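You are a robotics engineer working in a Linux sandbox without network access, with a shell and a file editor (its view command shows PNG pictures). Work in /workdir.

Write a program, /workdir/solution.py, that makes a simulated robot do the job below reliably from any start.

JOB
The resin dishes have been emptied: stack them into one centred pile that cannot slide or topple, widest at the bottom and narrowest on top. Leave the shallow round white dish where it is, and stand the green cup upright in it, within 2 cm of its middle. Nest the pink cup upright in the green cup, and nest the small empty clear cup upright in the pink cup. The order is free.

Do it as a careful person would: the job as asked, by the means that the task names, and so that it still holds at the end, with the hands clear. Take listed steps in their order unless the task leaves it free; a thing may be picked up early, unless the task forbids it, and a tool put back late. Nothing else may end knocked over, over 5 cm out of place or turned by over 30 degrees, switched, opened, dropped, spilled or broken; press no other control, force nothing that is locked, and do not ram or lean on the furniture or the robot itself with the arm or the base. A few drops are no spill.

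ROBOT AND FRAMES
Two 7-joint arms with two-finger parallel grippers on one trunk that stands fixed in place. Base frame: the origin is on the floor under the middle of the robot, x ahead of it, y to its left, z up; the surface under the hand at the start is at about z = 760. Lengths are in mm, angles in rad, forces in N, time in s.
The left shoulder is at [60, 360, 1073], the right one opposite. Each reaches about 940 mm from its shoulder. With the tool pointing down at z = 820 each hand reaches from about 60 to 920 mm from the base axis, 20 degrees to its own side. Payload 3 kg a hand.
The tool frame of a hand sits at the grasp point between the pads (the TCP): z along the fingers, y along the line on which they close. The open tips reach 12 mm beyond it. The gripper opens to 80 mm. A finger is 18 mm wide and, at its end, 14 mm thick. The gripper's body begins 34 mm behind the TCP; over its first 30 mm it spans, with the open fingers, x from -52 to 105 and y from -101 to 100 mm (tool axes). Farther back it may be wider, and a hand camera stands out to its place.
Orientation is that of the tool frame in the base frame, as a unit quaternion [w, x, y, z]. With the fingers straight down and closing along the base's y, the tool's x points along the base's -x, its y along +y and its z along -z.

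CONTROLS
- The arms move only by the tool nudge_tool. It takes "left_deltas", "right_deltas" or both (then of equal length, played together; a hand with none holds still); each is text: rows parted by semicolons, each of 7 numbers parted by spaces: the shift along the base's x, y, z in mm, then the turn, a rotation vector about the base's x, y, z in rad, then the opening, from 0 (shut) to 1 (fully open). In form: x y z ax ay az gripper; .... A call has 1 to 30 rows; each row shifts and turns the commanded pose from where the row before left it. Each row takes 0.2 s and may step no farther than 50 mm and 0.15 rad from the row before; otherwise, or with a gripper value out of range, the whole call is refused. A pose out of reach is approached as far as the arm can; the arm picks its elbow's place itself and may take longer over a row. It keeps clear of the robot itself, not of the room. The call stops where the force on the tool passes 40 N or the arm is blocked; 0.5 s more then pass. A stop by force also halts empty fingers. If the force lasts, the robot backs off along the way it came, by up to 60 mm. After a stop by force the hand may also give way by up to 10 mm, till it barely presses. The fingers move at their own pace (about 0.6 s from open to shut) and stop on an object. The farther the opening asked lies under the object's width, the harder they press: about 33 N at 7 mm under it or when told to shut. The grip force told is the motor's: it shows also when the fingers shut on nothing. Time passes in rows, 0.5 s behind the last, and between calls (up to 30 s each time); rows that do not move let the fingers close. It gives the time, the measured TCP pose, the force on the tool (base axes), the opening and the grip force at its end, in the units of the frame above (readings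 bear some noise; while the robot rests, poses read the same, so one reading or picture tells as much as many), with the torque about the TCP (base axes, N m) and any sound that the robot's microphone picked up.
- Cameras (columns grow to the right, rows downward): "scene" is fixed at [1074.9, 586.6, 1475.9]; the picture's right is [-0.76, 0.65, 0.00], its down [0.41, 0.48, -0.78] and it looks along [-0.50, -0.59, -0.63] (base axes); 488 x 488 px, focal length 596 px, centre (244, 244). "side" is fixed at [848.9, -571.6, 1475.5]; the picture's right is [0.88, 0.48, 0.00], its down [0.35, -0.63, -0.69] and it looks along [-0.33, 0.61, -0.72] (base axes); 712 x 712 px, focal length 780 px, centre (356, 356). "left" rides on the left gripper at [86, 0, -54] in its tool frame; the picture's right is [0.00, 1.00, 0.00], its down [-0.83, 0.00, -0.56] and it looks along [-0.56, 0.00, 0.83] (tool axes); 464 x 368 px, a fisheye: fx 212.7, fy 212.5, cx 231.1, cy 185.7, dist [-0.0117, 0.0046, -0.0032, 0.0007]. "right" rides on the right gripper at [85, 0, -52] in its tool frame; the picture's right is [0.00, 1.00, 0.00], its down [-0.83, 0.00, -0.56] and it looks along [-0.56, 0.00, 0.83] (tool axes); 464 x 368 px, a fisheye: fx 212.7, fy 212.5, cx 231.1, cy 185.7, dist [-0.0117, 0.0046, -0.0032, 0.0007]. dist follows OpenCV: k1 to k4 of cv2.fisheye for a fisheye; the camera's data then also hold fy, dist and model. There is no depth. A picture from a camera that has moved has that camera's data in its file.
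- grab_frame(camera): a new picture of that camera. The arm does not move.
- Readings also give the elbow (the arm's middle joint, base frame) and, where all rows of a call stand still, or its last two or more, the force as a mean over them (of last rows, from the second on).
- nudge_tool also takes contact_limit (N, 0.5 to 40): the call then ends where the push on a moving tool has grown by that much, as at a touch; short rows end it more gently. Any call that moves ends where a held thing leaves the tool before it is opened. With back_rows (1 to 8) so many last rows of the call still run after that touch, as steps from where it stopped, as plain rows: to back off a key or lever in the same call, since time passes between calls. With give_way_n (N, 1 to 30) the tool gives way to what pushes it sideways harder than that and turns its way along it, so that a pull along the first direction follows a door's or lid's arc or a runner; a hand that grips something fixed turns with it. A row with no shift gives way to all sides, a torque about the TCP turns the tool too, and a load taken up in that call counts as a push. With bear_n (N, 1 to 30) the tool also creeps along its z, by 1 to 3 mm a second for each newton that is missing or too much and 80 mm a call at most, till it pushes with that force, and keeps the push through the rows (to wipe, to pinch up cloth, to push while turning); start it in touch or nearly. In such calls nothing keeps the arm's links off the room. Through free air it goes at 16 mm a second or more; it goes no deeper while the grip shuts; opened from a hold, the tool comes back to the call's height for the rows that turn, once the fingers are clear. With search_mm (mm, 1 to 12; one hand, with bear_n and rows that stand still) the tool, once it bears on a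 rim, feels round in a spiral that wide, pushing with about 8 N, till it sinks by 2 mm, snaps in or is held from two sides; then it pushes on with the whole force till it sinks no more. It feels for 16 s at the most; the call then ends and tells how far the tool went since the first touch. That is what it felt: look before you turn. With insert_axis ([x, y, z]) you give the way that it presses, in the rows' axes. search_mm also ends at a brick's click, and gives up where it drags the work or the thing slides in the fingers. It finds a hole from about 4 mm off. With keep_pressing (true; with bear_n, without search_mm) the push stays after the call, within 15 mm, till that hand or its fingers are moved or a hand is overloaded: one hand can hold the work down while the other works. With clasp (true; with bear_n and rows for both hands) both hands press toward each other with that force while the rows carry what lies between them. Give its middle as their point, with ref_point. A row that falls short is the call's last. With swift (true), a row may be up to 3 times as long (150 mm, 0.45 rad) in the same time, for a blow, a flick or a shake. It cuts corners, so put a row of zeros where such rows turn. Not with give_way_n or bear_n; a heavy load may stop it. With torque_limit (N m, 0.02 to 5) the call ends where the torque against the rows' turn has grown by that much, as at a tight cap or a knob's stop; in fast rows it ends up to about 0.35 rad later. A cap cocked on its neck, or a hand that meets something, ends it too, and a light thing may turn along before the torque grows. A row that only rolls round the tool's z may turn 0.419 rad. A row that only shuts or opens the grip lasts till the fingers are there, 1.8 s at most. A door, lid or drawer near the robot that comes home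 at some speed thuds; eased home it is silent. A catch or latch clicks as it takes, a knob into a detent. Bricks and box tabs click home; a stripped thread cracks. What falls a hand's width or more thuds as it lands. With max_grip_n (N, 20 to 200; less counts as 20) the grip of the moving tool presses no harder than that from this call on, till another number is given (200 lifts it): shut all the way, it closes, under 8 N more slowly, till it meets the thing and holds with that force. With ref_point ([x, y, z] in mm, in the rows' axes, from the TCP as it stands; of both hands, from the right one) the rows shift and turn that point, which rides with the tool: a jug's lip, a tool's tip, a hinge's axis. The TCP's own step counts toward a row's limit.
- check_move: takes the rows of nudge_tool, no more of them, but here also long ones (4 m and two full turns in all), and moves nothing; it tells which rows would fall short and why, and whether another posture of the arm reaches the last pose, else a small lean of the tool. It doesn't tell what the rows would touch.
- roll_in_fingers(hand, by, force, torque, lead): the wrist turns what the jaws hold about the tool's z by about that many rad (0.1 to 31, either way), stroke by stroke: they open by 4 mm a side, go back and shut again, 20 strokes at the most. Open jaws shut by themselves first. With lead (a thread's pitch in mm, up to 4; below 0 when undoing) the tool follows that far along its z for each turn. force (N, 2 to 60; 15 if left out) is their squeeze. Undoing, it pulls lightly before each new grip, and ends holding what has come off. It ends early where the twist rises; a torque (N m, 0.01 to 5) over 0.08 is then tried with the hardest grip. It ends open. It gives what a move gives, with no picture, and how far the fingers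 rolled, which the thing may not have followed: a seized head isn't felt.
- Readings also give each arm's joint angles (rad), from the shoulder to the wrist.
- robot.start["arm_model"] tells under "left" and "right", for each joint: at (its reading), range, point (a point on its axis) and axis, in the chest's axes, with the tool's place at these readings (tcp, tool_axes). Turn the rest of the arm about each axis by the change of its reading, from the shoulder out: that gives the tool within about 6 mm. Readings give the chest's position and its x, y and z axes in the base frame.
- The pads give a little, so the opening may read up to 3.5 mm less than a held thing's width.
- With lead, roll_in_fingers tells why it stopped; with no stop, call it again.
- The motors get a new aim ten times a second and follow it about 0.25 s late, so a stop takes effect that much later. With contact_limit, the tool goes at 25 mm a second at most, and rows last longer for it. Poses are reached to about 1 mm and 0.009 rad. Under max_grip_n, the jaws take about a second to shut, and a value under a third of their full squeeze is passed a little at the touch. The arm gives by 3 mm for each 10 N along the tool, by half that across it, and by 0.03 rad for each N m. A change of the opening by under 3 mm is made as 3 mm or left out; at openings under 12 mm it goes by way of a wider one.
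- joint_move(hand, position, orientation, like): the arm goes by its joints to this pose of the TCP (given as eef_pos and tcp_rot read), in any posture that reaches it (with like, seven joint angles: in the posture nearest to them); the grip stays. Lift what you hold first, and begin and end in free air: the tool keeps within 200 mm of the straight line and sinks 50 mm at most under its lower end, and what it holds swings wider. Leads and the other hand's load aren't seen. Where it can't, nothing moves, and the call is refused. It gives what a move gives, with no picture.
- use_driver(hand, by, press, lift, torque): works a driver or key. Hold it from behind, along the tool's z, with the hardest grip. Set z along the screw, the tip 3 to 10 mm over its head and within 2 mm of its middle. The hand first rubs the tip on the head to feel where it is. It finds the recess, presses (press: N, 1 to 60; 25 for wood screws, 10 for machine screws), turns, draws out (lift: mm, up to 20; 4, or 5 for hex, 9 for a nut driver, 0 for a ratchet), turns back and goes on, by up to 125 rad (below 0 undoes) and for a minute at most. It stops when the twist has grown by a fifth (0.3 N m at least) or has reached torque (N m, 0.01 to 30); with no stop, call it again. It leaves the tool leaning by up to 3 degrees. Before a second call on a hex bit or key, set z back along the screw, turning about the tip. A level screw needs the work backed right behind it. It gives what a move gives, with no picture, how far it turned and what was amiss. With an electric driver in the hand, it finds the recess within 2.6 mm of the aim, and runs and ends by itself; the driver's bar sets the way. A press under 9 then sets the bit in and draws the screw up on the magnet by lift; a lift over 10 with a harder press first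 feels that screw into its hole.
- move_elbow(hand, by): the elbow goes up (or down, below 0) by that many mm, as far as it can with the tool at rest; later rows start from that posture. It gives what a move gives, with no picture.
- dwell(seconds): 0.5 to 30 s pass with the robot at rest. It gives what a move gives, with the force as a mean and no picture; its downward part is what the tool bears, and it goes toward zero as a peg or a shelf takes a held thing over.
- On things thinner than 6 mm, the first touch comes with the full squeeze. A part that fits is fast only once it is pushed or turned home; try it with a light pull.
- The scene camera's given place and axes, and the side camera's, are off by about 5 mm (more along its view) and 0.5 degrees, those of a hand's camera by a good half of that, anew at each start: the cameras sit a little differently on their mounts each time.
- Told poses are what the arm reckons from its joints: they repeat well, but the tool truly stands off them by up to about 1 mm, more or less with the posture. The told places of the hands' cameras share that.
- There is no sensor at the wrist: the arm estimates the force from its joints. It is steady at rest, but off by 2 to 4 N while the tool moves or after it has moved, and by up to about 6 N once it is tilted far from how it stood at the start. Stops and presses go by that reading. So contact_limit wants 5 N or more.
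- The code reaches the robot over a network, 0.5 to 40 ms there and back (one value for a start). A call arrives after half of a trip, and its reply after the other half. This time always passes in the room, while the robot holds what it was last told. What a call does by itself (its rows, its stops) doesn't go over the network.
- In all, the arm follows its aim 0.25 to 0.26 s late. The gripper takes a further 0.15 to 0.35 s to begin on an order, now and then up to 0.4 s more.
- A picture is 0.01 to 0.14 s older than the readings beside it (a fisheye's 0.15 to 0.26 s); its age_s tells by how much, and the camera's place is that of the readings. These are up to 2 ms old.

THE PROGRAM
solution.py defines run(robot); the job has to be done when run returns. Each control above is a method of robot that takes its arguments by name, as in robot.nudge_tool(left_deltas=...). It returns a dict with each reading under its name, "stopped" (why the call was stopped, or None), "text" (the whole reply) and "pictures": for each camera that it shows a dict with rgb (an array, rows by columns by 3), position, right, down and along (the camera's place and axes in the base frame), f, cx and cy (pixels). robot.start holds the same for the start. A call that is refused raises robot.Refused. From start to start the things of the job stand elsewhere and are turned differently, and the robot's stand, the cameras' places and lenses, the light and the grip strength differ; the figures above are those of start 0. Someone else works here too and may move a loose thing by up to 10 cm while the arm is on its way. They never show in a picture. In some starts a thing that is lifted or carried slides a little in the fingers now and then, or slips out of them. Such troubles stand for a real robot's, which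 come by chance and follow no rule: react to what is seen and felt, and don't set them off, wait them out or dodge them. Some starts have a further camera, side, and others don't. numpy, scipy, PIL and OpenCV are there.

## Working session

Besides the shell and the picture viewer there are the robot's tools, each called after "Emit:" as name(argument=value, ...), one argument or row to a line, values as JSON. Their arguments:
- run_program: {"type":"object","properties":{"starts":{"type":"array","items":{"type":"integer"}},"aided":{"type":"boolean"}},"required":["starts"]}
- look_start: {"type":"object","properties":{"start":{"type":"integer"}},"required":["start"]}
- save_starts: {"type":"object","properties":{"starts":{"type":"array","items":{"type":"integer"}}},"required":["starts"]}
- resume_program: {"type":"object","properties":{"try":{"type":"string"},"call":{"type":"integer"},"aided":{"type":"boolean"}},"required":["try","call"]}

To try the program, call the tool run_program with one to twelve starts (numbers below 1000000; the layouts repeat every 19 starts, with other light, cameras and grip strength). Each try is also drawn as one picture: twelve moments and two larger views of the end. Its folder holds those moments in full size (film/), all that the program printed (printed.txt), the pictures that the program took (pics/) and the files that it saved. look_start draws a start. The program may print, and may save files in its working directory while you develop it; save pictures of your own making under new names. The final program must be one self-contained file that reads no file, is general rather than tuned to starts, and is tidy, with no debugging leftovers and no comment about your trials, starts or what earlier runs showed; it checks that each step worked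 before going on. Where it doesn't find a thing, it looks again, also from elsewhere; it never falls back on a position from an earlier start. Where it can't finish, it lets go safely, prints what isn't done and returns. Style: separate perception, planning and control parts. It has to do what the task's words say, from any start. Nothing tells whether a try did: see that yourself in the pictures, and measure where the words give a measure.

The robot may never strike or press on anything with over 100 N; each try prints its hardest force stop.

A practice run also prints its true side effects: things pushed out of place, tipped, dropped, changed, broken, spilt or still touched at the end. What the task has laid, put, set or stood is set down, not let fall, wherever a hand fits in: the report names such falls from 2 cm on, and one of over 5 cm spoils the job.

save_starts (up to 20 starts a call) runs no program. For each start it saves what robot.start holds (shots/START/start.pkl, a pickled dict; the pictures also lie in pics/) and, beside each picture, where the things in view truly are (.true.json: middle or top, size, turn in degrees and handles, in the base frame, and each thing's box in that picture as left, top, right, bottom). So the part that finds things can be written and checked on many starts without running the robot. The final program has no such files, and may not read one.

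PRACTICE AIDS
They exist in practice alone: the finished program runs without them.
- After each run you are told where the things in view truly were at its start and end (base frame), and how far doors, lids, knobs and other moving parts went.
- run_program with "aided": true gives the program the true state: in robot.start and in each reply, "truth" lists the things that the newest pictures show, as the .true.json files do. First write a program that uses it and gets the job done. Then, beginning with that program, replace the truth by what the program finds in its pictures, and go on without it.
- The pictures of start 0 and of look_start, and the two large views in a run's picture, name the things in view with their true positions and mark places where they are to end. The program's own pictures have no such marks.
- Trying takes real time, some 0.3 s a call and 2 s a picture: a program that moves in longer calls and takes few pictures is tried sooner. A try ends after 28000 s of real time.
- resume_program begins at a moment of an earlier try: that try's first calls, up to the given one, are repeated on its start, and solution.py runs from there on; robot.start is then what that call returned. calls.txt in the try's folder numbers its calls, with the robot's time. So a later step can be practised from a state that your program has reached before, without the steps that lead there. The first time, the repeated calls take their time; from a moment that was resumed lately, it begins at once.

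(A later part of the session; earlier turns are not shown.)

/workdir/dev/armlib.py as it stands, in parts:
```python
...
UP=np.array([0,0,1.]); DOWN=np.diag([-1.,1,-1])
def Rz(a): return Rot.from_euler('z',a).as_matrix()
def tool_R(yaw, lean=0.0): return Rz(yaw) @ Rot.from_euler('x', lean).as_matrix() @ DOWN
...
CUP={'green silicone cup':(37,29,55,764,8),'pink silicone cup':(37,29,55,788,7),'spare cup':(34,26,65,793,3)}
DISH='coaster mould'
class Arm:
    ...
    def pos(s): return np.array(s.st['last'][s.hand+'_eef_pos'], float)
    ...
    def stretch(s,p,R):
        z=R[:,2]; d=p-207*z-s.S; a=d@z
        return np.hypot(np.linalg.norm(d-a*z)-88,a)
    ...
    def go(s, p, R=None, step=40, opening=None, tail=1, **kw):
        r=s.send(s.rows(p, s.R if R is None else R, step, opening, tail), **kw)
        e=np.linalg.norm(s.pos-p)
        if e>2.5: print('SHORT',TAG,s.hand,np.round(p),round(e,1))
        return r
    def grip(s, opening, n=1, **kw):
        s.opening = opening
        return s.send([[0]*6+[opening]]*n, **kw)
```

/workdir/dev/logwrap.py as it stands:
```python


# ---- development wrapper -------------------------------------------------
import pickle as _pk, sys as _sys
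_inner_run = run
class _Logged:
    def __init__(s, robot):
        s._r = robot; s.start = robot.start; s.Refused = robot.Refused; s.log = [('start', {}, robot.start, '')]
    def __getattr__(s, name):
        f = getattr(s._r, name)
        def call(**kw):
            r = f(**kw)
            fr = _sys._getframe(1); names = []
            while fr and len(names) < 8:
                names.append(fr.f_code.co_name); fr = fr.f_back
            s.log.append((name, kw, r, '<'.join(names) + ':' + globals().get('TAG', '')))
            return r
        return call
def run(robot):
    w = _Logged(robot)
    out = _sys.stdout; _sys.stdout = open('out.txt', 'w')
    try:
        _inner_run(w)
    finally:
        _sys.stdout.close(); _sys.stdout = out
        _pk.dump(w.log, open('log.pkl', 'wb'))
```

View /workdir/v/a.png

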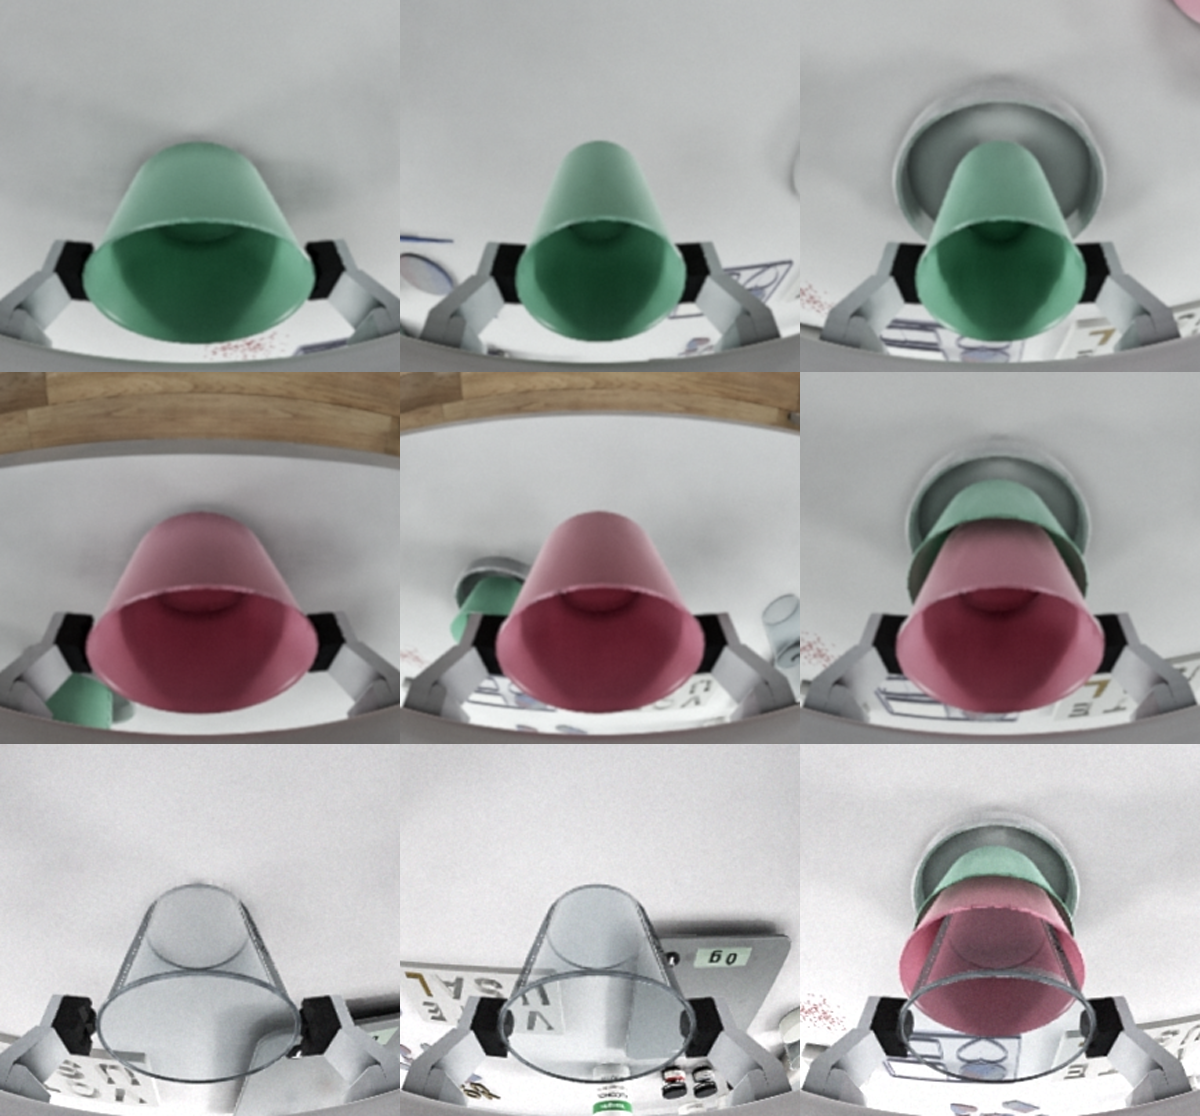

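```bash
cd /workdir; cat dev/armlib.py > dev/explore2.py; cat >> dev/explore2.py <<'E'
def toolR(yaw,pitch=0): return Rz(yaw)@Rot.from_euler('y',-pitch).as_matrix()@DOWN
def run(robot):
    st={'last':robot.start}; T={}
    arms=[Arm(robot,'left',st),Arm(robot,'right',st)]
    def upd(r):
        for t in r.get('truth',[]):
            if t['name'] in CUP or t['name']==DISH:
                o=T.get(t['name']); T[t['name']]=t
                if o and t['name']!=st.get('held') and np.linalg.norm(np.subtract(o['centre'],t['centre']))>3: print('MOVED',TAG,t['name'],o['centre'],t['centre'],t['tilt'])
    def snap(cam,tag):
        global TAG
        TAG=tag
        upd(robot.grab_frame(camera=cam))
    def xy(n): return np.array(T[n]['centre'][:2])
    def inhand(arm,n):
        c=arm.R.T@(np.array(T[n]['centre'])-arm.pos)
        print('  inhand',TAG,st['last']['time'],np.round(c,1),'tilt',T[n]['tilt'],'w',arm.width,st['last'][arm.hand+'_grip_force'],T[n]['foot_top_z'])
        return c
    def pose(n,pitch,yaw,foot):
        Rt,Rb,H,seat,depth=CUP[n]
        return np.array(foot,float)+[0,0,H-depth], toolR(yaw,pitch)
    def fwd(yaw): return np.array([np.cos(yaw),np.sin(yaw),0])
    def best_yaw(arm,n,pitch,foot,ignore):
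        best=(1e9,None)
        al=np.arctan2(foot[1]-arm.S[1],foot[0]-arm.S[0])
        for dy in np.linspace(-1.6,1.6,17):
            p,R=pose(n,pitch,al+dy,foot)
            s=max(arm.stretch(p,R),arm.stretch(p+80*UP,R))
            clear=100
            for m in T:
                if m in ignore: continue
                a=np.linspace(0,6.28,16); r=T[m]['size'][1]/2
                P=np.stack([xy(m)[0]+r*np.cos(a),xy(m)[1]+r*np.sin(a),np.full(16,T[m]['foot_top_z'][1])],1)
                q=(P-p)@R
                for lo,hi in (((-52,-101,-200),(110,101,-34)),((-10,-66,-34),(10,66,12))):
                    clear=min(clear,np.linalg.norm(np.maximum(0,np.maximum(lo-q,q-hi)),axis=1).min())
            cost=abs(dy)+3*pitch+max(0,s-670)/20+max(0,30-clear)/5+(1e3 if s>708 or clear<6 else 0)
            best=min(best,(cost,al+dy))
        return best
    def ahead(arm,p,R,yaw):
        for d in (50,25,0):
            if arm.stretch(p+d*fwd(yaw),R)<708: break
        return p+d*fwd(yaw)
    upd(robot.start)
    for a in arms:
        a.go([660,220*a.sign,1020],tool_R(0)); snap(a.hand,'survey')
    def park(a):
        a.go([a.pos[0],a.pos[1],max(a.pos[2],960)],tail=0); a.go([480,480*a.sign,1020],tool_R(0),opening=1.0)
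    for k,n in enumerate(CUP):
        below=([DISH]+list(CUP))[k]; pile=([DISH]+list(CUP))[:k+1]
        for attempt in range(4):
            Rt,Rb,H,seat,depth=CUP[n]
            if T[n]['tilt']>20:
                print('TOPPLED',T[n]); snap('scene','toppled')
                for z in (1020,900):
                    arm.go(np.r_[xy(n),z],tool_R(0),opening=1.0); snap(arm.hand,n+'|toppled')
                return
            src=np.r_[xy(n),760]; dst=np.r_[xy(below),seat]; relay=False
            def options(dst,ign): return min((best_yaw(a,n,s,src,[n])[0]+best_yaw(a,n,s,dst,ign)[0],i,s) for i,a in enumerate(arms) for s in (0,0.17,0.3,0.42))
            c,i,side=options(dst,pile+[n])
            if c>1e3:
                relay=True
                xs=[xy(m)[0] for m in T]
                cand=[np.array([x,y,760.]) for x in np.linspace(min(xs),np.mean(xs),3) for y in range(-100,101,25)]
                dst=max(cand,key=lambda p:min(160,min(np.linalg.norm(p[:2]-xy(m)) for m in T if m!=n))-0.1*abs(p[1]))
                c,i,side=options(dst,[n])
            arm=arms[i]; other=arms[1-i]
            if abs(other.pos[1])<450: park(other)
            yaw=best_yaw(arm,n,side,src,[n])[1]
            print(n,'attempt',attempt,arm.hand,side,'yaw',round(yaw,2),'relay',relay,'cost',round(c,1))
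            src=np.r_[xy(n),760]; p,R=pose(n,side,yaw,src)
            arm.go(ahead(arm,np.r_[p[:2],910],R,yaw),R,opening=1.0); snap(arm.hand,n+'|look')
            if np.linalg.norm(xy(n)-src[:2])>3: continue
            arm.go(p+38*UP,R); snap(arm.hand,n+'|hover')
            if np.linalg.norm(xy(n)-src[:2])>3: arm.go(p+90*UP,R); continue
            arm.go(p,R,step=10); snap(arm.hand,n+'|at')
            if np.linalg.norm(xy(n)-src[:2])>3: arm.go(p+90*UP,R); continue
            arm.grip(59/80,1,max_grip_n=20); st['held']=n
            snap(arm.hand,n+'|shut'); inhand(arm,n)
            top=760 if relay else T[below]['foot_top_z'][1]
            cz=max([top]+[T[m]['foot_top_z'][1] for m in T if m!=n])+15
            def ok(tag):
                snap(arm.hand,n+'|'+tag); c=inhand(arm,n)
                if np.linalg.norm(c)>55:
                    print('LOST'); st['held']=None
                    robot.dwell(seconds=2.5); snap(arm.hand,n+'|lost'); print(T[n]); arm.go(arm.pos+30*UP,opening=1.0); return False
                return True
            arm.go(p+(cz-760)*UP,R,step=20)
            if not ok('lift'): continue
            yaw=best_yaw(arm,n,side,dst,pile+[n])[1]
            p,R=pose(n,side,yaw,np.r_[dst[:2],cz])
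            arm.go(ahead(arm,p,R,yaw),R,step=30)
            if not ok('aim'): continue
            if not relay: dst=np.r_[xy(below),seat]
            p,R=pose(n,side,yaw,np.r_[dst[:2],top+15])
            arm.go(p,R,step=20)
            if not ok('over'): continue
            if not relay: dst=np.r_[xy(below),seat]
            c=np.array(T[n]['centre'])
            arm.go(arm.pos+np.r_[dst[:2]-c[:2],0],R)
            arm.go(arm.pos+np.r_[0,0,dst[2]+H/2+1-c[2]],R,step=8)
            ok('down')
            arm.grip(1.0,2); 
            arm.go(arm.pos+50*UP,R,step=15,tail=0)
            arm.go(ahead(arm,np.r_[dst[:2],930],R,yaw),R); snap(arm.hand,n+'|after'); st['held']=None
            print('  after',[(T[m]['centre'],T[m]['tilt']) for m in pile+[n]])
            if not relay and np.linalg.norm(xy(n)-xy(below))<10: break
    arm.go(np.r_[dst[:2],930]-40*fwd(yaw),R); snap(arm.hand,'final')
E
cat dev/explore2.py dev/logwrap.py > solution.py
```

```text
(no output)
```

Emit:
run_program(
  starts=[2,5,6,7,8,9,10,11,12,13,16,17],
  aided=true,
)

```text
start 2: the program ran to its end; ended at 72 s after 71 calls; force stops 0; side effects: none; picture: runs/006_start2/film.png
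truly, at the start (base frame, mm): green silicone cup middle [566.0, -157.0, 788.0], turned -43.0 degrees; coaster mould middle [606.0, -322.0, 768.0], turned -146.0 degrees; pink silicone cup middle [692.0, -23.0, 788.0], turned -23.0 degrees; spare cup middle [685.0, 224.0, 793.0], turned -101.0 degrees
truly, at the end (base frame, mm): green silicone cup middle [606.0, -323.0, 792.0], turned -61.0 degrees; coaster mould middle [606.0, -322.0, 768.0], turned -146.0 degrees; pink silicone cup middle [606.0, -323.0, 817.0], turned -48.0 degrees; spare cup middle [605.0, -324.0, 829.0], turned -149.0 degrees; stir stick middle [634.0, 632.0, 761.0], turned -94.0 degrees; timer dial middle [565.0, 740.0, 808.0], turned to 0.0 degrees (shut 0.0, open 355.0); stir stick middle [666.0, 640.0, 761.0], turned -89.0 degrees; kitchen timer middle [565.0, 740.0, 777.0], turned -90.0 degrees; stir stick middle [698.0, 632.0, 761.0], turned -92.0 degrees; charm mould right edge middle [895.0, -193.0, 762.0], turned to -0.0 degrees (shut 0.0, open 80.0); stir stick middle [730.0, 640.0, 761.0], turned -87.0 degrees; art brush middle [795.0, -590.0, 765.0], turned -88.0 degrees; block mould middle [930.0, -285.0, 773.0], turned -86.0 degrees; rough glitter coaster middle [868.0, -555.0, 764.0], turned -90.0 degrees; charm mould middle [895.0, -130.0, 764.0], turned -90.0 degrees; silver key clip middle [605.0, -711.0, 762.0], turned -90.0 degrees
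truly, parts that move: kitchen scale tare button slides from 0 (shut) to 2 (open) mm: -0 at the start, -0 to -0 on the way, -0 at the end; letter mould left edge turns from 0 (shut) to 80 (open) degrees: 0 at the start, 0 to 0 on the way, 0 at the end; letter mould right edge turns from 0 (shut) to 80 (open) degrees: 0 at the start, 0 to 0 on the way, 0 at the end; charm mould right edge turns from 0 (shut) to 80 (open) degrees: -0 at the start, -0 to -0 on the way, -0 at the end; charm mould left edge turns from 0 (shut) to 80 (open) degrees: 0 at the start, 0 to 0 on the way, 0 at the end; timer dial turns from 0 (shut) to 355 (open) degrees: 0 at the start, 0 to 0 on the way, 0 at the end

start 5: the program ran to its end; ended at 74 s after 73 calls; force stops 0; side effects: none; picture: runs/006_start5/film.png
truly, at the start (base frame, mm): green silicone cup middle [695.0, -316.0, 788.0], turned -112.0 degrees; coaster mould middle [541.0, 5.0, 768.0], turned 26.0 degrees; pink silicone cup middle [505.0, 160.0, 788.0], turned 4.0 degrees; spare cup middle [646.0, 235.0, 793.0], turned -124.0 degrees; silver key clip middle [555.0, -711.0, 762.0], turned -90.0 degrees; brass key clip middle [545.0, -756.0, 762.0], turned -90.0 degrees; key ring middle [514.0, -874.0, 766.0], turned 35.0 degrees; oval flag charm middle [682.0, -841.0, 912.0], turned -90.0 degrees; key ring middle [542.0, -874.0, 766.0], turned -65.0 degrees; fittings tray middle [545.0, -890.0, 768.0], turned -90.0 degrees; key ring middle [541.0, -903.0, 766.0], turned -40.0 degrees; key ring middle [571.0, -885.0, 766.0], turned -50.0 degrees; key ring middle [541.0, -933.0, 766.0], turned -15.0 degrees; key ring middle [568.0, -924.0, 766.0], turned -10.0 degrees; sanding block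 middle [700.0, -735.0, 775.0], turned 0.0 degrees
truly, at the end (base frame, mm): green silicone cup middle [541.0, 5.0, 792.0], turned -79.0 degrees; coaster mould middle [541.0, 5.0, 768.0], turned 26.0 degrees; pink silicone cup middle [541.0, 5.0, 817.0], turned -42.0 degrees; spare cup middle [541.0, 5.0, 829.0], turned -149.0 degrees; resin l letter middle [819.0, 26.0, 766.0], turned -90.0 degrees; silver key clip middle [555.0, -711.0, 762.0], turned -90.0 degrees; letter mould right edge middle [844.0, 32.0, 765.0], turned to 0.0 degrees (shut 0.0, open 80.0); brass key clip middle [545.0, -756.0, 762.0], turned -90.0 degrees; letter mould middle [845.0, 100.0, 765.0], turned -90.0 degrees; charm mould left edge middle [845.0, -68.0, 762.0], turned to 0.0 degrees (shut 0.0, open 80.0); art brush middle [745.0, -590.0, 765.0], turned -88.0 degrees; letter mould left edge middle [843.0, 166.0, 765.0], turned to 0.0 degrees (shut 0.0, open 80.0); charm mould middle [845.0, -130.0, 764.0], turned -90.0 degrees; kitchen scale tare button middle [759.0, 315.0, 779.0], slid to -0.0 (shut 0.0, open 2.0); round flag charm middle [872.0, -88.0, 765.0], turned -90.0 degrees; sanding block middle [700.0, -735.0, 775.0], turned 0.0 degrees
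truly, parts that move: letter mould left edge turns from 0 (shut) to 80 (open) degrees: 0 at the start, 0 to 0 on the way, 0 at the end; letter mould right edge turns from 0 (shut) to 80 (open) degrees: 0 at the start, 0 to 0 on the way, 0 at the end; kitchen scale tare button slides from 0 (shut) to 2 (open) mm: -0 at the start, -0 to -0 on the way, -0 at the end; charm mould right edge turns from 0 (shut) to 80 (open) degrees: -0 at the start, -0 to -0 on the way, -0 at the end; charm mould left edge turns from 0 (shut) to 80 (open) degrees: 0 at the start, 0 to 0 on the way, 0 at the end; timer dial turns from 0 (shut) to 355 (open) degrees: 0 at the start, 0 to 0 on the way, 0 at the end

start 6: the program ran to its end; ended at 69 s after 73 calls; force stops 0; side effects: none; picture: runs/006_start6/film.png
truly, at the start (base frame, mm): green silicone cup middle [593.0, -255.0, 788.0], turned -105.0 degrees; coaster mould middle [615.0, -101.0, 768.0], turned -76.0 degrees; pink silicone cup middle [803.0, -15.0, 788.0], turned 17.0 degrees; spare cup middle [601.0, 262.0, 793.0], turned 73.0 degrees
truly, at the end (base frame, mm): green silicone cup middle [615.0, -101.0, 792.0], turned -91.0 degrees; coaster mould middle [615.0, -101.0, 768.0], turned -76.0 degrees; pink silicone cup middle [615.0, -101.0, 816.0], turned 18.0 degrees; spare cup middle [615.0, -101.0, 828.0], turned 43.0 degrees; silver key clip middle [655.0, -611.0, 762.0], turned -90.0 degrees; brass key clip middle [645.0, -656.0, 762.0], turned -90.0 degrees; charm mould right edge middle [945.0, -93.0, 762.0], turned to -0.0 degrees (shut 0.0, open 80.0); charm mould middle [945.0, -30.0, 764.0], turned -90.0 degrees; charm mould left edge middle [945.0, 32.0, 762.0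], turned to 0.0 degrees (shut 0.0, open 80.0); key ring middle [669.0, -751.0, 766.0], turned -90.0 degrees; key ring middle [642.0, -774.0, 766.0], turned -65.0 degrees; white resin blank middle [973.0, -68.0, 765.0], turned -90.0 degrees; resin l letter middle [919.0, 127.0, 766.0], turned -90.0 degrees; round flag charm middle [972.0, 12.0, 765.0], turned -90.0 degrees; sanding block middle [800.0, -635.0, 775.0], turned 0.0 degrees; fittings tray middle [645.0, -790.0, 768.0], turned -90.0 degrees
truly, parts that move: letter mould left edge turns from 0 (shut) to 80 (open) degrees: 0 at the start, 0 to 0 on the way, 0 at the end; letter mould right edge turns from 0 (shut) to 80 (open) degrees: 0 at the start, 0 to 0 on the way, 0 at the end; charm mould left edge turns from 0 (shut) to 80 (open) degrees: 0 at the start, 0 to 0 on the way, 0 at the end; kitchen scale tare button slides from 0 (shut) to 2 (open) mm: -0 at the start, -0 to -0 on the way, -0 at the end; charm mould right edge turns from 0 (shut) to 80 (open) degrees: -0 at the start, -0 to -0 on the way, -0 at the end; silver key clip gate turns from 0 (shut) to 30 (open) degrees: -0 at the start, -0 to -0 on the way, -0 at the end; timer dial turns from 0 (shut) to 355 (open) degrees: 0 at the start, 0 to 0 on the way, 0 at the end

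start 7: the program ran to its end; ended at 66 s after 68 calls; force stops 0; side effects: spare cup tipped; picture: runs/006_start7/film.png
truly, at the start (base frame, mm): green silicone cup middle [574.0, -517.0, 788.0], turned -81.0 degrees; coaster mould middle [583.0, -237.0, 768.0], turned -125.0 degrees; pink silicone cup middle [610.0, 30.0, 788.0], turned -165.0 degrees; spare cup middle [593.0, 150.0, 793.0], turned -82.0 degrees; art brush middle [745.0, -590.0, 765.0], turned -88.0 degrees; silver key clip middle [555.0, -711.0, 762.0], turned -90.0 degrees
truly, at the end (base frame, mm): green silicone cup middle [583.0, -238.0, 792.0], turned -51.0 degrees; coaster mould middle [583.0, -237.0, 768.0], turned -125.0 degrees; pink silicone cup middle [583.0, -238.0, 816.0], turned 126.0 degrees; spare cup middle [536.0, 42.0, 791.0], turned -26.0 degrees; resin l letter middle [819.0, 27.0, 766.0], turned -90.0 degrees; stir stick middle [584.0, 632.0, 761.0], turned -94.0 degrees; stir stick middle [616.0, 640.0, 761.0], turned -89.0 degrees; letter mould right edge middle [844.0, 32.0, 765.0], turned to 0.0 degrees (shut 0.0, open 80.0); letter mould middle [845.0, 100.0, 765.0], turned -90.0 degrees; stir stick middle [648.0, 632.0, 761.0], turned -92.0 degrees; charm mould left edge middle [845.0, -68.0, 762.0], turned to 0.0 degrees (shut 0.0, open 80.0); letter mould left edge middle [843.0, 166.0, 765.0], turned to 0.0 degrees (shut 0.0, open 80.0); kitchen timer middle [515.0, 740.0, 777.0], turned -90.0 degrees; stir stick middle [680.0, 640.0, 761.0], turned -87.0 degrees; kitchen scale tare button middle [759.0, 315.0, 779.0], slid to -0.0 (shut 0.0, open 2.0); charm mould middle [845.0, -130.0, 764.0], turned -90.0 degrees
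truly, parts that move: kitchen scale tare button slides from 0 (shut) to 2 (open) mm: -0 at the start, -0 to -0 on the way, -0 at the end; letter mould left edge turns from 0 (shut) to 80 (open) degrees: 0 at the start, 0 to 0 on the way, 0 at the end; letter mould right edge turns from 0 (shut) to 80 (open) degrees: 0 at the start, 0 to 0 on the way, 0 at the end; charm mould left edge turns from 0 (shut) to 80 (open) degrees: 0 at the start, 0 to 0 on the way, 0 at the end; charm mould right edge turns from 0 (shut) to 80 (open) degrees: -0 at the start, -0 to -0 on the way, -0 at the end; silver key clip gate turns from 0 (shut) to 30 (open) degrees: -0 at the start, -0 to -0 on the way, -0 at the end; brass key clip gate turns from 0 (shut) to 30 (open) degrees: -0 at the start, -0 to -0 on the way, -0 at the end; timer dial turns from 0 (shut) to 355 (open) degrees: 0 at the start, 0 to 0 on the way, 0 at the end

start 8: the program ran to its end; ended at 70 s after 73 calls; force stops 0; side effects: none; picture: runs/006_start8/film.png
truly, at the start (base frame, mm): green silicone cup middle [594.0, -442.0, 788.0], turned 53.0 degrees; coaster mould middle [717.0, -66.0, 768.0], turned 174.0 degrees; pink silicone cup middle [591.0, 56.0, 788.0], turned 137.0 degrees; spare cup middle [653.0, 185.0, 793.0], turned -29.0 degrees; resin l letter middle [819.0, 77.0, 766.0], turned -90.0 degrees; letter mould middle [845.0, 150.0, 765.0], turned -90.0 degrees; letter mould right edge middle [844.0, 82.0, 765.0], turned to 0.0 degrees (shut 0.0, open 80.0); letter mould left edge middle [843.0, 216.0, 765.0], turned to 0.0 degrees (shut 0.0, open 80.0); kitchen scale tare button middle [759.0, 365.0, 779.0], slid to -0.0 (shut 0.0, open 2.0); charm mould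 left edge middle [845.0, -18.0, 762.0], turned to 0.0 degrees (shut 0.0, open 80.0); round flag charm middle [872.0, -38.0, 765.0], turned -90.0 degrees; charm mould middle [845.0, -80.0, 764.0], turned -90.0 degrees; white resin blank middle [873.0, -118.0, 765.0], turned -90.0 degrees; charm mould right edge middle [845.0, -143.0, 762.0], turned to -0.0 degrees (shut 0.0, open 80.0)
truly, at the end (base frame, mm): green silicone cup middle [717.0, -66.0, 792.0], turned 87.0 degrees; coaster mould middle [717.0, -66.0, 768.0], turned 174.0 degrees; pink silicone cup middle [717.0, -66.0, 817.0], turned 124.0 degrees; spare cup middle [717.0, -66.0, 829.0], turned -45.0 degrees; charm mould left edge middle [845.0, -18.0, 762.0], turned to 0.0 degrees (shut 0.0, open 80.0); charm mould middle [845.0, -80.0, 764.0], turned -90.0 degrees; resin l letter middle [819.0, 77.0, 766.0], turned -90.0 degrees; round flag charm middle [872.0, -38.0, 765.0], turned -90.0 degrees; charm mould right edge middle [845.0, -143.0, 762.0], turned to -0.0 degrees (shut 0.0, open 80.0); white resin blank middle [873.0, -118.0, 765.0], turned -90.0 degrees; letter mould right edge middle [844.0, 82.0, 765.0], turned to 0.0 degrees (shut 0.0, open 80.0); letter mould middle [845.0, 150.0, 765.0], turned -90.0 degrees; block mould middle [880.0, -235.0, 773.0], turned -86.0 degrees; silver key clip middle [555.0, -661.0, 762.0], turned -90.0 degrees; letter mould left edge middle [843.0, 216.0, 765.0], turned to 0.0 degrees (shut 0.0, open 80.0); brass key clip middle [545.0, -706.0, 762.0], turned -90.0 degrees
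truly, parts that move: letter mould right edge turns from 0 (shut) to 80 (open) degrees: 0 at the start, 0 to 0 on the way, 0 at the end; letter mould left edge turns from 0 (shut) to 80 (open) degrees: 0 at the start, 0 to 0 on the way, 0 at the end; kitchen scale tare button slides from 0 (shut) to 2 (open) mm: -0 at the start, -0 to -0 on the way, -0 at the end; charm mould left edge turns from 0 (shut) to 80 (open) degrees: 0 at the start, 0 to 0 on the way, 0 at the end; charm mould right edge turns from 0 (shut) to 80 (open) degrees: -0 at the start, -0 to -0 on the way, -0 at the end; brass key clip gate turns from 0 (shut) to 30 (open) degrees: -0 at the start, -0 to -0 on the way, -0 at the end; silver key clip gate turns from 0 (shut) to 30 (open) degrees: -0 at the start, -0 to -0 on the way, -0 at the end

start 9: the program ran to its end; ended at 103 s after 96 calls; force stops 0; side effects: none; picture: runs/006_start9/film.png
truly, at the start (base frame, mm): green silicone cup middle [604.0, -469.0, 788.0], turned -175.0 degrees; coaster mould middle [763.0, -343.0, 768.0], turned 40.0 degrees; pink silicone cup middle [673.0, 60.0, 788.0], turned -124.0 degrees; spare cup middle [760.0, 340.0, 793.0], turned 87.0 degrees; resin l letter middle [919.0, 77.0, 766.0], turned -90.0 degrees; letter mould right edge middle [944.0, 82.0, 765.0], turned to 0.0 degrees (shut 0.0, open 80.0); letter mould middle [945.0, 150.0, 765.0], turned -90.0 degrees; letter mould left edge middle [943.0, 216.0, 765.0], turned to 0.0 degrees (shut 0.0, open 80.0)
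truly, at the end (base frame, mm): green silicone cup middle [764.0, -342.0, 792.0], turned -162.0 degrees; coaster mould middle [763.0, -343.0, 768.0], turned 40.0 degrees; pink silicone cup middle [764.0, -342.0, 816.0], turned -156.0 degrees; spare cup middle [764.0, -342.0, 828.0], turned 36.0 degrees; art brush middle [845.0, -540.0, 765.0], turned -88.0 degrees; rough glitter coaster middle [918.0, -505.0, 764.0], turned -90.0 degrees; block mould middle [980.0, -235.0, 773.0], turned -86.0 degrees; unglazed key tag middle [1000.0, -450.0, 762.0], turned -90.0 degrees; charm mould right edge middle [945.0, -143.0, 762.0], turned to -0.0 degrees (shut 0.0, open 80.0); silver key clip middle [655.0, -661.0, 762.0], turned -90.0 degrees; silver key clip gate middle [666.0, -664.0, 762.0], turned to -0.0 degrees (shut 0.0, open 30.0); white resin blank middle [973.0, -118.0, 765.0], turned -90.0 degrees; charm mould middle [945.0, -80.0, 764.0], turned -90.0 degrees; sanding block middle [800.0, -685.0, 775.0], turned 0.0 degrees; stir stick middle [684.0, 682.0, 761.0], turned -94.0 degrees; lid middle [960.0, -635.0, 806.0], turned -90.0 degrees
truly, parts that move: letter mould right edge turns from 0 (shut) to 80 (open) degrees: 0 at the start, 0 to 0 on the way, 0 at the end; letter mould left edge turns from 0 (shut) to 80 (open) degrees: 0 at the start, 0 to 0 on the way, 0 at the end; kitchen scale tare button slides from 0 (shut) to 2 (open) mm: -0 at the start, -0 to -0 on the way, -0 at the end; charm mould right edge turns from 0 (shut) to 80 (open) degrees: -0 at the start, -0 to -0 on the way, -0 at the end; charm mould left edge turns from 0 (shut) to 80 (open) degrees: 0 at the start, 0 to 0 on the way, 0 at the end; timer dial turns from 0 (shut) to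 355 (open) degrees: 0 at the start, 0 to 0 on the way, 0 at the end; silver key clip gate turns from 0 (shut) to 30 (open) degrees: -0 at the start, -0 to -0 on the way, -0 at the end

start 10: the program ran to its end; ended at 71 s after 73 calls; force stops 0; side effects: none; picture: runs/006_start10/film.png
truly, at the start (base frame, mm): green silicone cup middle [566.0, -311.0, 788.0], turned 26.0 degrees; coaster mould middle [590.0, -56.0, 768.0], turned 51.0 degrees; pink silicone cup middle [576.0, 85.0, 788.0], turned 152.0 degrees; spare cup middle [633.0, 291.0, 793.0], turned 178.0 degrees; kitchen scale tare button middle [759.0, 365.0, 779.0], slid to -0.0 (shut 0.0, open 2.0); charm mould right edge middle [845.0, -143.0, 762.0], turned to -0.0 degrees (shut 0.0, open 80.0); resin l letter middle [819.0, 76.0, 766.0], turned -90.0 degrees; block mould middle [880.0, -235.0, 773.0], turned -86.0 degrees; letter mould left edge middle [843.0, 216.0, 765.0], turned to 0.0 degrees (shut 0.0, open 80.0); letter mould middle [845.0, 150.0, 765.0], turned -90.0 degrees; charm mould middle [845.0, -80.0, 764.0], turned -90.0 degrees; white resin blank middle [873.0, -118.0, 765.0], turned -90.0 degrees
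truly, at the end (base frame, mm): green silicone cup middle [589.0, -56.0, 792.0], turned 51.0 degrees; coaster mould middle [590.0, -56.0, 768.0], turned 51.0 degrees; pink silicone cup middle [589.0, -56.0, 817.0], turned 164.0 degrees; spare cup middle [590.0, -57.0, 829.0], turned 146.0 degrees; silver key clip middle [555.0, -661.0, 762.0], turned -90.0 degrees; resin l letter middle [819.0, 76.0, 766.0], turned -90.0 degrees; charm mould left edge middle [845.0, -18.0, 762.0], turned to 0.0 degrees (shut 0.0, open 80.0); charm mould middle [845.0, -80.0, 764.0], turned -90.0 degrees; brass key clip middle [545.0, -706.0, 762.0], turned -90.0 degrees; letter mould right edge middle [844.0, 82.0, 765.0], turned to 0.0 degrees (shut 0.0, open 80.0); charm mould right edge middle [845.0, -143.0, 762.0], turned to -0.0 degrees (shut 0.0, open 80.0); round flag charm middle [872.0, -38.0, 765.0], turned -90.0 degrees; white resin blank middle [873.0, -118.0, 765.0], turned -90.0 degrees; art brush middle [745.0, -540.0, 765.0], turned -88.0 degrees; letter mould middle [845.0, 150.0, 765.0], turned -90.0 degrees; oval flag charm middle [682.0, -791.0, 912.0], turned -90.0 degrees
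truly, parts that move: kitchen scale tare button slides from 0 (shut) to 2 (open) mm: -0 at the start, -0 to -0 on the way, -0 at the end; charm mould right edge turns from 0 (shut) to 80 (open) degrees: -0 at the start, -0 to -0 on the way, -0 at the end; letter mould left edge turns from 0 (shut) to 80 (open) degrees: 0 at the start, 0 to 0 on the way, 0 at the end; letter mould right edge turns from 0 (shut) to 80 (open) degrees: 0 at the start, 0 to 0 on the way, 0 at the end; charm mould left edge turns from 0 (shut) to 80 (open) degrees: 0 at the start, 0 to 0 on the way, 0 at the end; silver key clip gate turns from 0 (shut) to 30 (open) degrees: -0 at the start, -0 to -0 on the way, -0 at the end; timer dial turns from 0 (shut) to 355 (open) degrees: 0 at the start, 0 to 0 on the way, 0 at the end

start 11: the program ran to its end; ended at 69 s after 73 calls; force stops 0; side effects: none; picture: runs/006_start11/film.png
truly, at the start (base frame, mm): green silicone cup middle [615.0, -226.0, 788.0], turned -107.0 degrees; coaster mould middle [611.0, -74.0, 768.0], turned -65.0 degrees; pink silicone cup middle [822.0, -29.0, 788.0], turned 109.0 degrees; spare cup middle [748.0, 312.0, 793.0], turned 135.0 degrees; charm mould right edge middle [945.0, -143.0, 762.0], turned to -0.0 degrees (shut 0.0, open 80.0); block mould middle [980.0, -235.0, 773.0], turned -86.0 degrees; art brush middle [845.0, -540.0, 765.0], turned -88.0 degrees
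truly, at the end (base frame, mm): green silicone cup middle [611.0, -74.0, 792.0], turned -93.0 degrees; coaster mould middle [611.0, -74.0, 768.0], turned -65.0 degrees; pink silicone cup middle [610.0, -74.0, 816.0], turned 113.0 degrees; spare cup middle [611.0, -74.0, 828.0], turned 96.0 degrees; silver key clip middle [655.0, -661.0, 762.0], turned -90.0 degrees; brass key clip middle [645.0, -706.0, 762.0], turned -90.0 degrees; resin l letter middle [919.0, 77.0, 766.0], turned -90.0 degrees; charm mould middle [945.0, -80.0, 764.0], turned -90.0 degrees; charm mould left edge middle [945.0, -18.0, 762.0], turned to 0.0 degrees (shut 0.0, open 80.0); charm mould right edge middle [945.0, -143.0, 762.0], turned to -0.0 degrees (shut 0.0, open 80.0); letter mould right edge middle [944.0, 82.0, 765.0], turned to 0.0 degrees (shut 0.0, open 80.0); round flag charm middle [972.0, -38.0, 765.0], turned -90.0 degrees; white resin blank middle [973.0, -118.0, 765.0], turned -90.0 degrees; key ring middle [614.0, -824.0, 766.0], turned 35.0 degrees; letter mould middle [945.0, 150.0, 765.0], turned -90.0 degrees
truly, parts that move: charm mould right edge turns from 0 (shut) to 80 (open) degrees: -0 at the start, -0 to -0 on the way, -0 at the end; kitchen scale tare button slides from 0 (shut) to 2 (open) mm: -0 at the start, -0 to -0 on the way, -0 at the end; letter mould left edge turns from 0 (shut) to 80 (open) degrees: 0 at the start, 0 to 0 on the way, 0 at the end; letter mould right edge turns from 0 (shut) to 80 (open) degrees: 0 at the start, 0 to 0 on the way, 0 at the end; charm mould left edge turns from 0 (shut) to 80 (open) degrees: 0 at the start, 0 to 0 on the way, 0 at the end; timer dial turns from 0 (shut) to 355 (open) degrees: 0 at the start,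 0 to 0 on the way, 0 at the end

start 12: the program ran to its end; ended at 84 s after 88 calls; force stops 0; side effects: none; picture: runs/006_start12/film.png
truly, at the start (base frame, mm): green silicone cup middle [615.0, -314.0, 788.0], turned 51.0 degrees; coaster mould middle [606.0, -46.0, 768.0], turned -9.0 degrees; pink silicone cup middle [724.0, 82.0, 788.0], turned 173.0 degrees; spare cup middle [738.0, 276.0, 793.0], turned 144.0 degrees; charm mould right edge middle [945.0, -193.0, 762.0], turned to -0.0 degrees (shut 0.0, open 80.0); charm mould middle [945.0, -130.0, 764.0], turned -90.0 degrees
truly, at the end (base frame, mm): green silicone cup middle [606.0, -46.0, 792.0], turned 81.0 degrees; coaster mould middle [606.0, -46.0, 768.0], turned -9.0 degrees; pink silicone cup middle [606.0, -46.0, 816.0], turned 159.0 degrees; spare cup middle [607.0, -45.0, 828.0], turned 112.0 degrees; resin l letter middle [919.0, 26.0, 766.0], turned -90.0 degrees; silver key clip middle [655.0, -711.0, 762.0], turned -90.0 degrees; letter mould right edge middle [944.0, 32.0, 765.0], turned to 0.0 degrees (shut 0.0, open 80.0); charm mould left edge middle [945.0, -68.0, 762.0], turned to 0.0 degrees (shut 0.0, open 80.0); brass key clip middle [645.0, -756.0, 762.0], turned -90.0 degrees; charm mould middle [945.0, -130.0, 764.0], turned -90.0 degrees; letter mould middle [945.0, 100.0, 765.0], turned -90.0 degrees; round flag charm middle [972.0, -88.0, 765.0], turned -90.0 degrees; charm mould right edge middle [945.0, -193.0, 762.0], turned to -0.0 degrees (shut 0.0, open 80.0); letter mould left edge middle [943.0, 166.0, 765.0], turned to 0.0 degrees (shut 0.0, open 80.0)
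truly, parts that move: charm mould right edge turns from 0 (shut) to 80 (open) degrees: -0 at the start, -0 to -0 on the way, -0 at the end; kitchen scale tare button slides from 0 (shut) to 2 (open) mm: -0 at the start, -0 to -0 on the way, -0 at the end; letter mould left edge turns from 0 (shut) to 80 (open) degrees: 0 at the start, 0 to 0 on the way, 0 at the end; letter mould right edge turns from 0 (shut) to 80 (open) degrees: 0 at the start, 0 to 0 on the way, 0 at the end; charm mould left edge turns from 0 (shut) to 80 (open) degrees: 0 at the start, 0 to 0 on the way, 0 at the end; timer dial turns from 0 (shut) to 355 (open) degrees: 0 at the start, 0 to 0 on the way, 0 at the end

start 13: the program ran to its end; ended at 70 s after 73 calls; force stops 0; side effects: none; picture: runs/006_start13/film.png
truly, at the start (base frame, mm): green silicone cup middle [660.0, -288.0, 788.0], turned 58.0 degrees; coaster mould middle [766.0, -75.0, 768.0], turned 6.0 degrees; pink silicone cup middle [760.0, 158.0, 788.0], turned -83.0 degrees; spare cup middle [704.0, 314.0, 793.0], turned -58.0 degrees; kitchen scale tare button middle [809.0, 365.0, 779.0], slid to -0.0 (shut 0.0, open 2.0); charm mould right edge middle [895.0, -143.0, 762.0], turned to -0.0 degrees (shut 0.0, open 80.0)
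truly, at the end (base frame, mm): green silicone cup middle [766.0, -75.0, 792.0], turned 74.0 degrees; coaster mould middle [766.0, -75.0, 768.0], turned 6.0 degrees; pink silicone cup middle [766.0, -75.0, 815.0], turned -135.0 degrees; spare cup middle [767.0, -75.0, 827.0], turned -84.0 degrees; charm mould middle [895.0, -80.0, 764.0], turned -90.0 degrees; charm mould left edge middle [895.0, -18.0, 762.0], turned to 0.0 degrees (shut 0.0, open 80.0); charm mould right edge middle [895.0, -143.0, 762.0], turned to -0.0 degrees (shut 0.0, open 80.0); resin l letter middle [869.0, 76.0, 766.0], turned -90.0 degrees; round flag charm middle [922.0, -38.0, 765.0], turned -90.0 degrees; white resin blank middle [923.0, -118.0, 765.0], turned -90.0 degrees; letter mould right edge middle [894.0, 82.0, 765.0], turned to 0.0 degrees (shut 0.0, open 80.0); letter mould middle [895.0, 150.0, 765.0], turned -90.0 degrees; block mould middle [930.0, -235.0, 773.0], turned -86.0 degrees; silver key clip middle [605.0, -661.0, 762.0], turned -90.0 degrees; letter mould left edge middle [893.0, 216.0, 765.0], turned to 0.0 degrees (shut 0.0, open 80.0); brass key clip middle [595.0, -706.0, 762.0], turned -90.0 degrees
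truly, parts that move: kitchen scale tare button slides from 0 (shut) to 2 (open) mm: -0 at the start, -0 to -0 on the way, -0 at the end; charm mould right edge turns from 0 (shut) to 80 (open) degrees: -0 at the start, -0 to -0 on the way, -0 at the end; letter mould left edge turns from 0 (shut) to 80 (open) degrees: 0 at the start, 0 to 0 on the way, 0 at the end; letter mould right edge turns from 0 (shut) to 80 (open) degrees: 0 at the start, 0 to 0 on the way, 0 at the end; charm mould left edge turns from 0 (shut) to 80 (open) degrees: 0 at the start, 0 to 0 on the way, 0 at the end; timer dial turns from 0 (shut) to 355 (open) degrees: 0 at the start, 0 to 0 on the way, 0 at the end

start 16: the program ran to its end; ended at 71 s after 73 calls; force stops 0; side effects: none; picture: runs/006_start16/film.png
truly, at the start (base frame, mm): green silicone cup middle [495.0, -351.0, 788.0], turned -16.0 degrees; coaster mould middle [533.0, -139.0, 768.0], turned -165.0 degrees; pink silicone cup middle [534.0, 146.0, 788.0], turned 108.0 degrees; spare cup middle [701.0, 79.0, 793.0], turned -116.0 degrees; resin l letter middle [819.0, 76.0, 766.0], turned -90.0 degrees; letter mould right edge middle [844.0, 82.0, 765.0], turned to 0.0 degrees (shut 0.0, open 80.0); letter mould middle [845.0, 150.0, 765.0], turned -90.0 degrees; letter mould left edge middle [843.0, 216.0, 765.0], turned to 0.0 degrees (shut 0.0, open 80.0); charm mould left edge middle [845.0, -18.0, 762.0], turned to 0.0 degrees (shut 0.0, open 80.0); kitchen scale tare button middle [759.0, 365.0, 779.0], slid to -0.0 (shut 0.0, open 2.0); round flag charm middle [872.0, -38.0, 765.0], turned -90.0 degrees; charm mould middle [845.0, -80.0, 764.0], turned -90.0 degrees; white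 resin blank middle [873.0, -118.0, 765.0], turned -90.0 degrees; charm mould right edge middle [845.0, -143.0, 762.0], turned to -0.0 degrees (shut 0.0, open 80.0); lid middle [1020.0, 320.0, 903.0], turned -90.0 degrees; kitchen scale middle [845.0, 420.0, 769.0], turned -90.0 degrees
truly, at the end (base frame, mm): green silicone cup middle [532.0, -139.0, 792.0], turned 7.0 degrees; coaster mould middle [533.0, -139.0, 768.0], turned -165.0 degrees; pink silicone cup middle [532.0, -139.0, 816.0], turned 86.0 degrees; spare cup middle [533.0, -139.0, 828.0], turned -139.0 degrees; silver key clip middle [555.0, -661.0, 762.0], turned -90.0 degrees; brass key clip middle [545.0, -706.0, 762.0], turned -90.0 degrees; art brush middle [745.0, -540.0, 765.0], turned -88.0 degrees; charm mould middle [845.0, -80.0, 764.0], turned -90.0 degrees; charm mould right edge middle [845.0, -143.0, 762.0], turned to -0.0 degrees (shut 0.0, open 80.0); oval flag charm middle [682.0, -791.0, 912.0], turned -90.0 degrees; sanding block middle [700.0, -685.0, 775.0], turned 0.0 degrees; charm mould left edge middle [845.0, -18.0, 762.0], turned to 0.0 degrees (shut 0.0, open 80.0); resin l letter middle [819.0, 76.0, 766.0], turned -90.0 degrees; white resin blank middle [873.0, -118.0, 765.0], turned -90.0 degrees; key ring middle [514.0, -795.0, 766.0], turned 10.0 degrees; round flag charm middle [872.0, -38.0, 765.0], turned -90.0 degrees
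truly, parts that move: letter mould right edge turns from 0 (shut) to 80 (open) degrees: 0 at the start, 0 to 0 on the way, 0 at the end; letter mould left edge turns from 0 (shut) to 80 (open) degrees: 0 at the start, 0 to 0 on the way, 0 at the end; charm mould left edge turns from 0 (shut) to 80 (open) degrees: 0 at the start, 0 to 0 on the way, 0 at the end; kitchen scale tare button slides from 0 (shut) to 2 (open) mm: -0 at the start, -0 to -0 on the way, -0 at the end; charm mould right edge turns from 0 (shut) to 80 (open) degrees: -0 at the start, -0 to -0 on the way, -0 at the end; timer dial turns from 0 (shut) to 355 (open) degrees: 0 at the start, 0 to 0 on the way, 0 at the end; brass key clip gate turns from 0 (shut) to 30 (open) degrees: -0 at the start, -0 to -0 on the way, -0 at the end; silver key clip gate turns from 0 (shut) to 30 (open) degrees: -0 at the start, -0 to -0 on the way, -0 at the end

start 17: the program ran to its end; ended at 72 s after 73 calls; force stops 0; side effects: none; picture: runs/006_start17/film.png
truly, at the start (base frame, mm): green silicone cup middle [719.0, -325.0, 788.0], turned 167.0 degrees; coaster mould middle [808.0, -7.0, 768.0], turned 2.0 degrees; pink silicone cup middle [626.0, 129.0, 788.0], turned 21.0 degrees; spare cup middle [722.0, 435.0, 793.0], turned 89.0 degrees
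truly, at the end (base frame, mm): green silicone cup middle [808.0, -8.0, 792.0], turned -170.0 degrees; coaster mould middle [808.0, -7.0, 768.0], turned 2.0 degrees; pink silicone cup middle [808.0, -8.0, 816.0], turned 6.0 degrees; spare cup middle [808.0, -8.0, 828.0], turned 55.0 degrees; charm mould left edge middle [945.0, 32.0, 762.0], turned to 0.0 degrees (shut 0.0, open 80.0); charm mould middle [945.0, -30.0, 764.0], turned -90.0 degrees; resin l letter middle [919.0, 127.0, 766.0], turned -90.0 degrees; round flag charm middle [972.0, 12.0, 765.0], turned -90.0 degrees; charm mould right edge middle [945.0, -93.0, 762.0], turned to -0.0 degrees (shut 0.0, open 80.0); letter mould right edge middle [944.0, 132.0, 765.0], turned to 0.0 degrees (shut 0.0, open 80.0); white resin blank middle [973.0, -68.0, 765.0], turned -90.0 degrees; letter mould middle [945.0, 200.0, 765.0], turned -90.0 degrees; block mould middle [980.0, -185.0, 773.0], turned -86.0 degrees; silver key clip middle [655.0, -611.0, 762.0], turned -90.0 degrees; letter mould left edge middle [943.0, 266.0, 765.0], turned to 0.0 degrees (shut 0.0, open 80.0); brass key clip middle [645.0, -656.0, 762.0], turned -90.0 degrees
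truly, parts that move: kitchen scale tare button slides from 0 (shut) to 2 (open) mm: -0 at the start, -0 to -0 on the way, -0 at the end; letter mould left edge turns from 0 (shut) to 80 (open) degrees: 0 at the start, 0 to 0 on the way, 0 at the end; letter mould right edge turns from 0 (shut) to 80 (open) degrees: 0 at the start, 0 to 0 on the way, 0 at the end; charm mould left edge turns from 0 (shut) to 80 (open) degrees: 0 at the start, 0 to 0 on the way, 0 at the end; charm mould right edge turns from 0 (shut) to 80 (open) degrees: -0 at the start, -0 to -0 on the way, -0 at the end
```

```bash
cd /workdir; cat > dev/events.py <<'E'
import sys,re,glob,numpy as np
for d in sorted(glob.glob(sys.argv[1]+'*'),key=lambda s:int(s.split('start')[-1])):
    prev=None; out=[]; forces=[]
    for l in open(d+'/out.txt'):
        l=l.rstrip()
        m=re.match(r'\s+inhand (.*)\|(\w+) ([\d.]+) \[(.*?)\] tilt (\d+) w ([\d.]+) ([\d.]+)',l)
        if m:
            c=np.array(m[4].split(),float)
            if m[2]=='shut': prev=c; forces.append((m[6],m[7]))
            if np.linalg.norm(c-prev)>2 or int(m[5])>2: out.append(l)
            prev=c
        elif re.match('MOVED|STOP|SHORT|LOST|TOPP',l): out.append(l[:150])
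    print(d,forces); [print('   ',o) for o in out]
E
python3 dev/events.py runs/006_
```

```text
runs/006_start2 [('61.0', '9.7'), ('61.4', '10.5'), ('66.0', '16.7')]
    STOP pink silicone cup|lift 37.1 stopped in row 4 (right hand): the held thing left the tool; the commanded pose is now the measured one
    SHORT pink silicone cup|lift right [ 656. -320.  888.] 194.7
    SHORT spare cup|over right [ 606. -323.  856.] 2.9
runs/006_start5 [('63.4', '11.0'), ('60.0', '6.7'), ('66.0', '17.9')]
    SHORT spare cup|over left [540.   5. 855.] 2.8
    SHORT spare cup|down left [540.   4. 908.] 2.8
runs/006_start6 [('60.5', '9.1'), ('60.5', '6.9'), ('65.0', '18.6')]
runs/006_start7 [('62.3', '7.2'), ('62.9', '8.9'), ('64.8', '16.9')]
    STOP spare cup|lift 58.9 stopped in row 8 (right hand): the held thing left the tool; the commanded pose is now the measured one
    SHORT spare cup|lift right [ 632. -227.  922.] 169.6
      inhand spare cup|aim 58.9 [ 42.2  96.2 132.8] tilt 84 w 57.4 0.0 [741.0, 840.0]
    LOST
    MOVED spare cup|lost spare cup [533.0, 10.0, 791.0] [536.0, 42.0, 791.0] 83
    TOPPLED {'name': 'spare cup', 'centre': [536.0, 42.0, 791.0], 'size': [70.0, 68.0, 65.0], 'yaw': -26.0, 'tilt': 83, 'foot_top_z': [751.0, 831.0]}
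runs/006_start8 [('64.2', '8.9'), ('62.0', '8.7'), ('66.0', '17.1')]
runs/006_start9 [('60.3', '9.8'), ('60.0', '9.6'), ('66.1', '17.8'), ('65.8', '17.2')]
      inhand green silicone cup|lift 16.5 [-0.8 -0.1 21.9] tilt 1 w 60.6 9.0 [837.0, 894.0]
runs/006_start10 [('60.2', '4.1'), ('63.3', '8.9'), ('64.6', '18.3')]
runs/006_start11 [('66.7', '10.8'), ('60.3', '7.8'), ('65.9', '15.6')]
runs/006_start12 [('64.6', '10.3'), ('59.8', '7.8'), ('66.3', '8.6'), ('64.9', '18.7')]
    STOP green silicone cup|shut 12.8 stopped in row 5 (right hand): the held thing left the tool; the commanded pose is now the measured one
    SHORT green silicone cup|shut right [ 615. -314.  887.] 16.6
      inhand green silicone cup|aim 15.6 [ 176.2 -236.6  100.8] tilt 0 w 59.2 0.1 [760.0, 815.0]
    LOST
runs/006_start13 [('64.2', '17.2'), ('60.9', '8.8'), ('65.4', '18.8')]
      inhand pink silicone cup|shut 36.3 [ 9.2  1.8 18. ] tilt 3 w 60.9 8.8 [759.0, 820.0]
      inhand pink silicone cup|lift 37.9 [ 9.2  1.4 17.7] tilt 3 w 60.6 7.8 [837.0, 897.0]
      inhand pink silicone cup|aim 40.4 [ 9.8  0.7 18.5] tilt 3 w 60.6 8.0 [837.0, 897.0]
      inhand pink silicone cup|over 41.6 [10.   1.4 17.7] tilt 3 w 60.6 7.5 [831.0, 892.0]
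      inhand pink silicone cup|down 44.5 [10.3  1.1 18.4] tilt 3 w 60.6 7.8 [786.0, 847.0]
runs/006_start16 [('60.3', '8.8'), ('60.6', '7.7'), ('65.8', '19.1')]
runs/006_start17 [('60.3', '7.9'), ('62.6', '8.5'), ('65.5', '18.1')]
```

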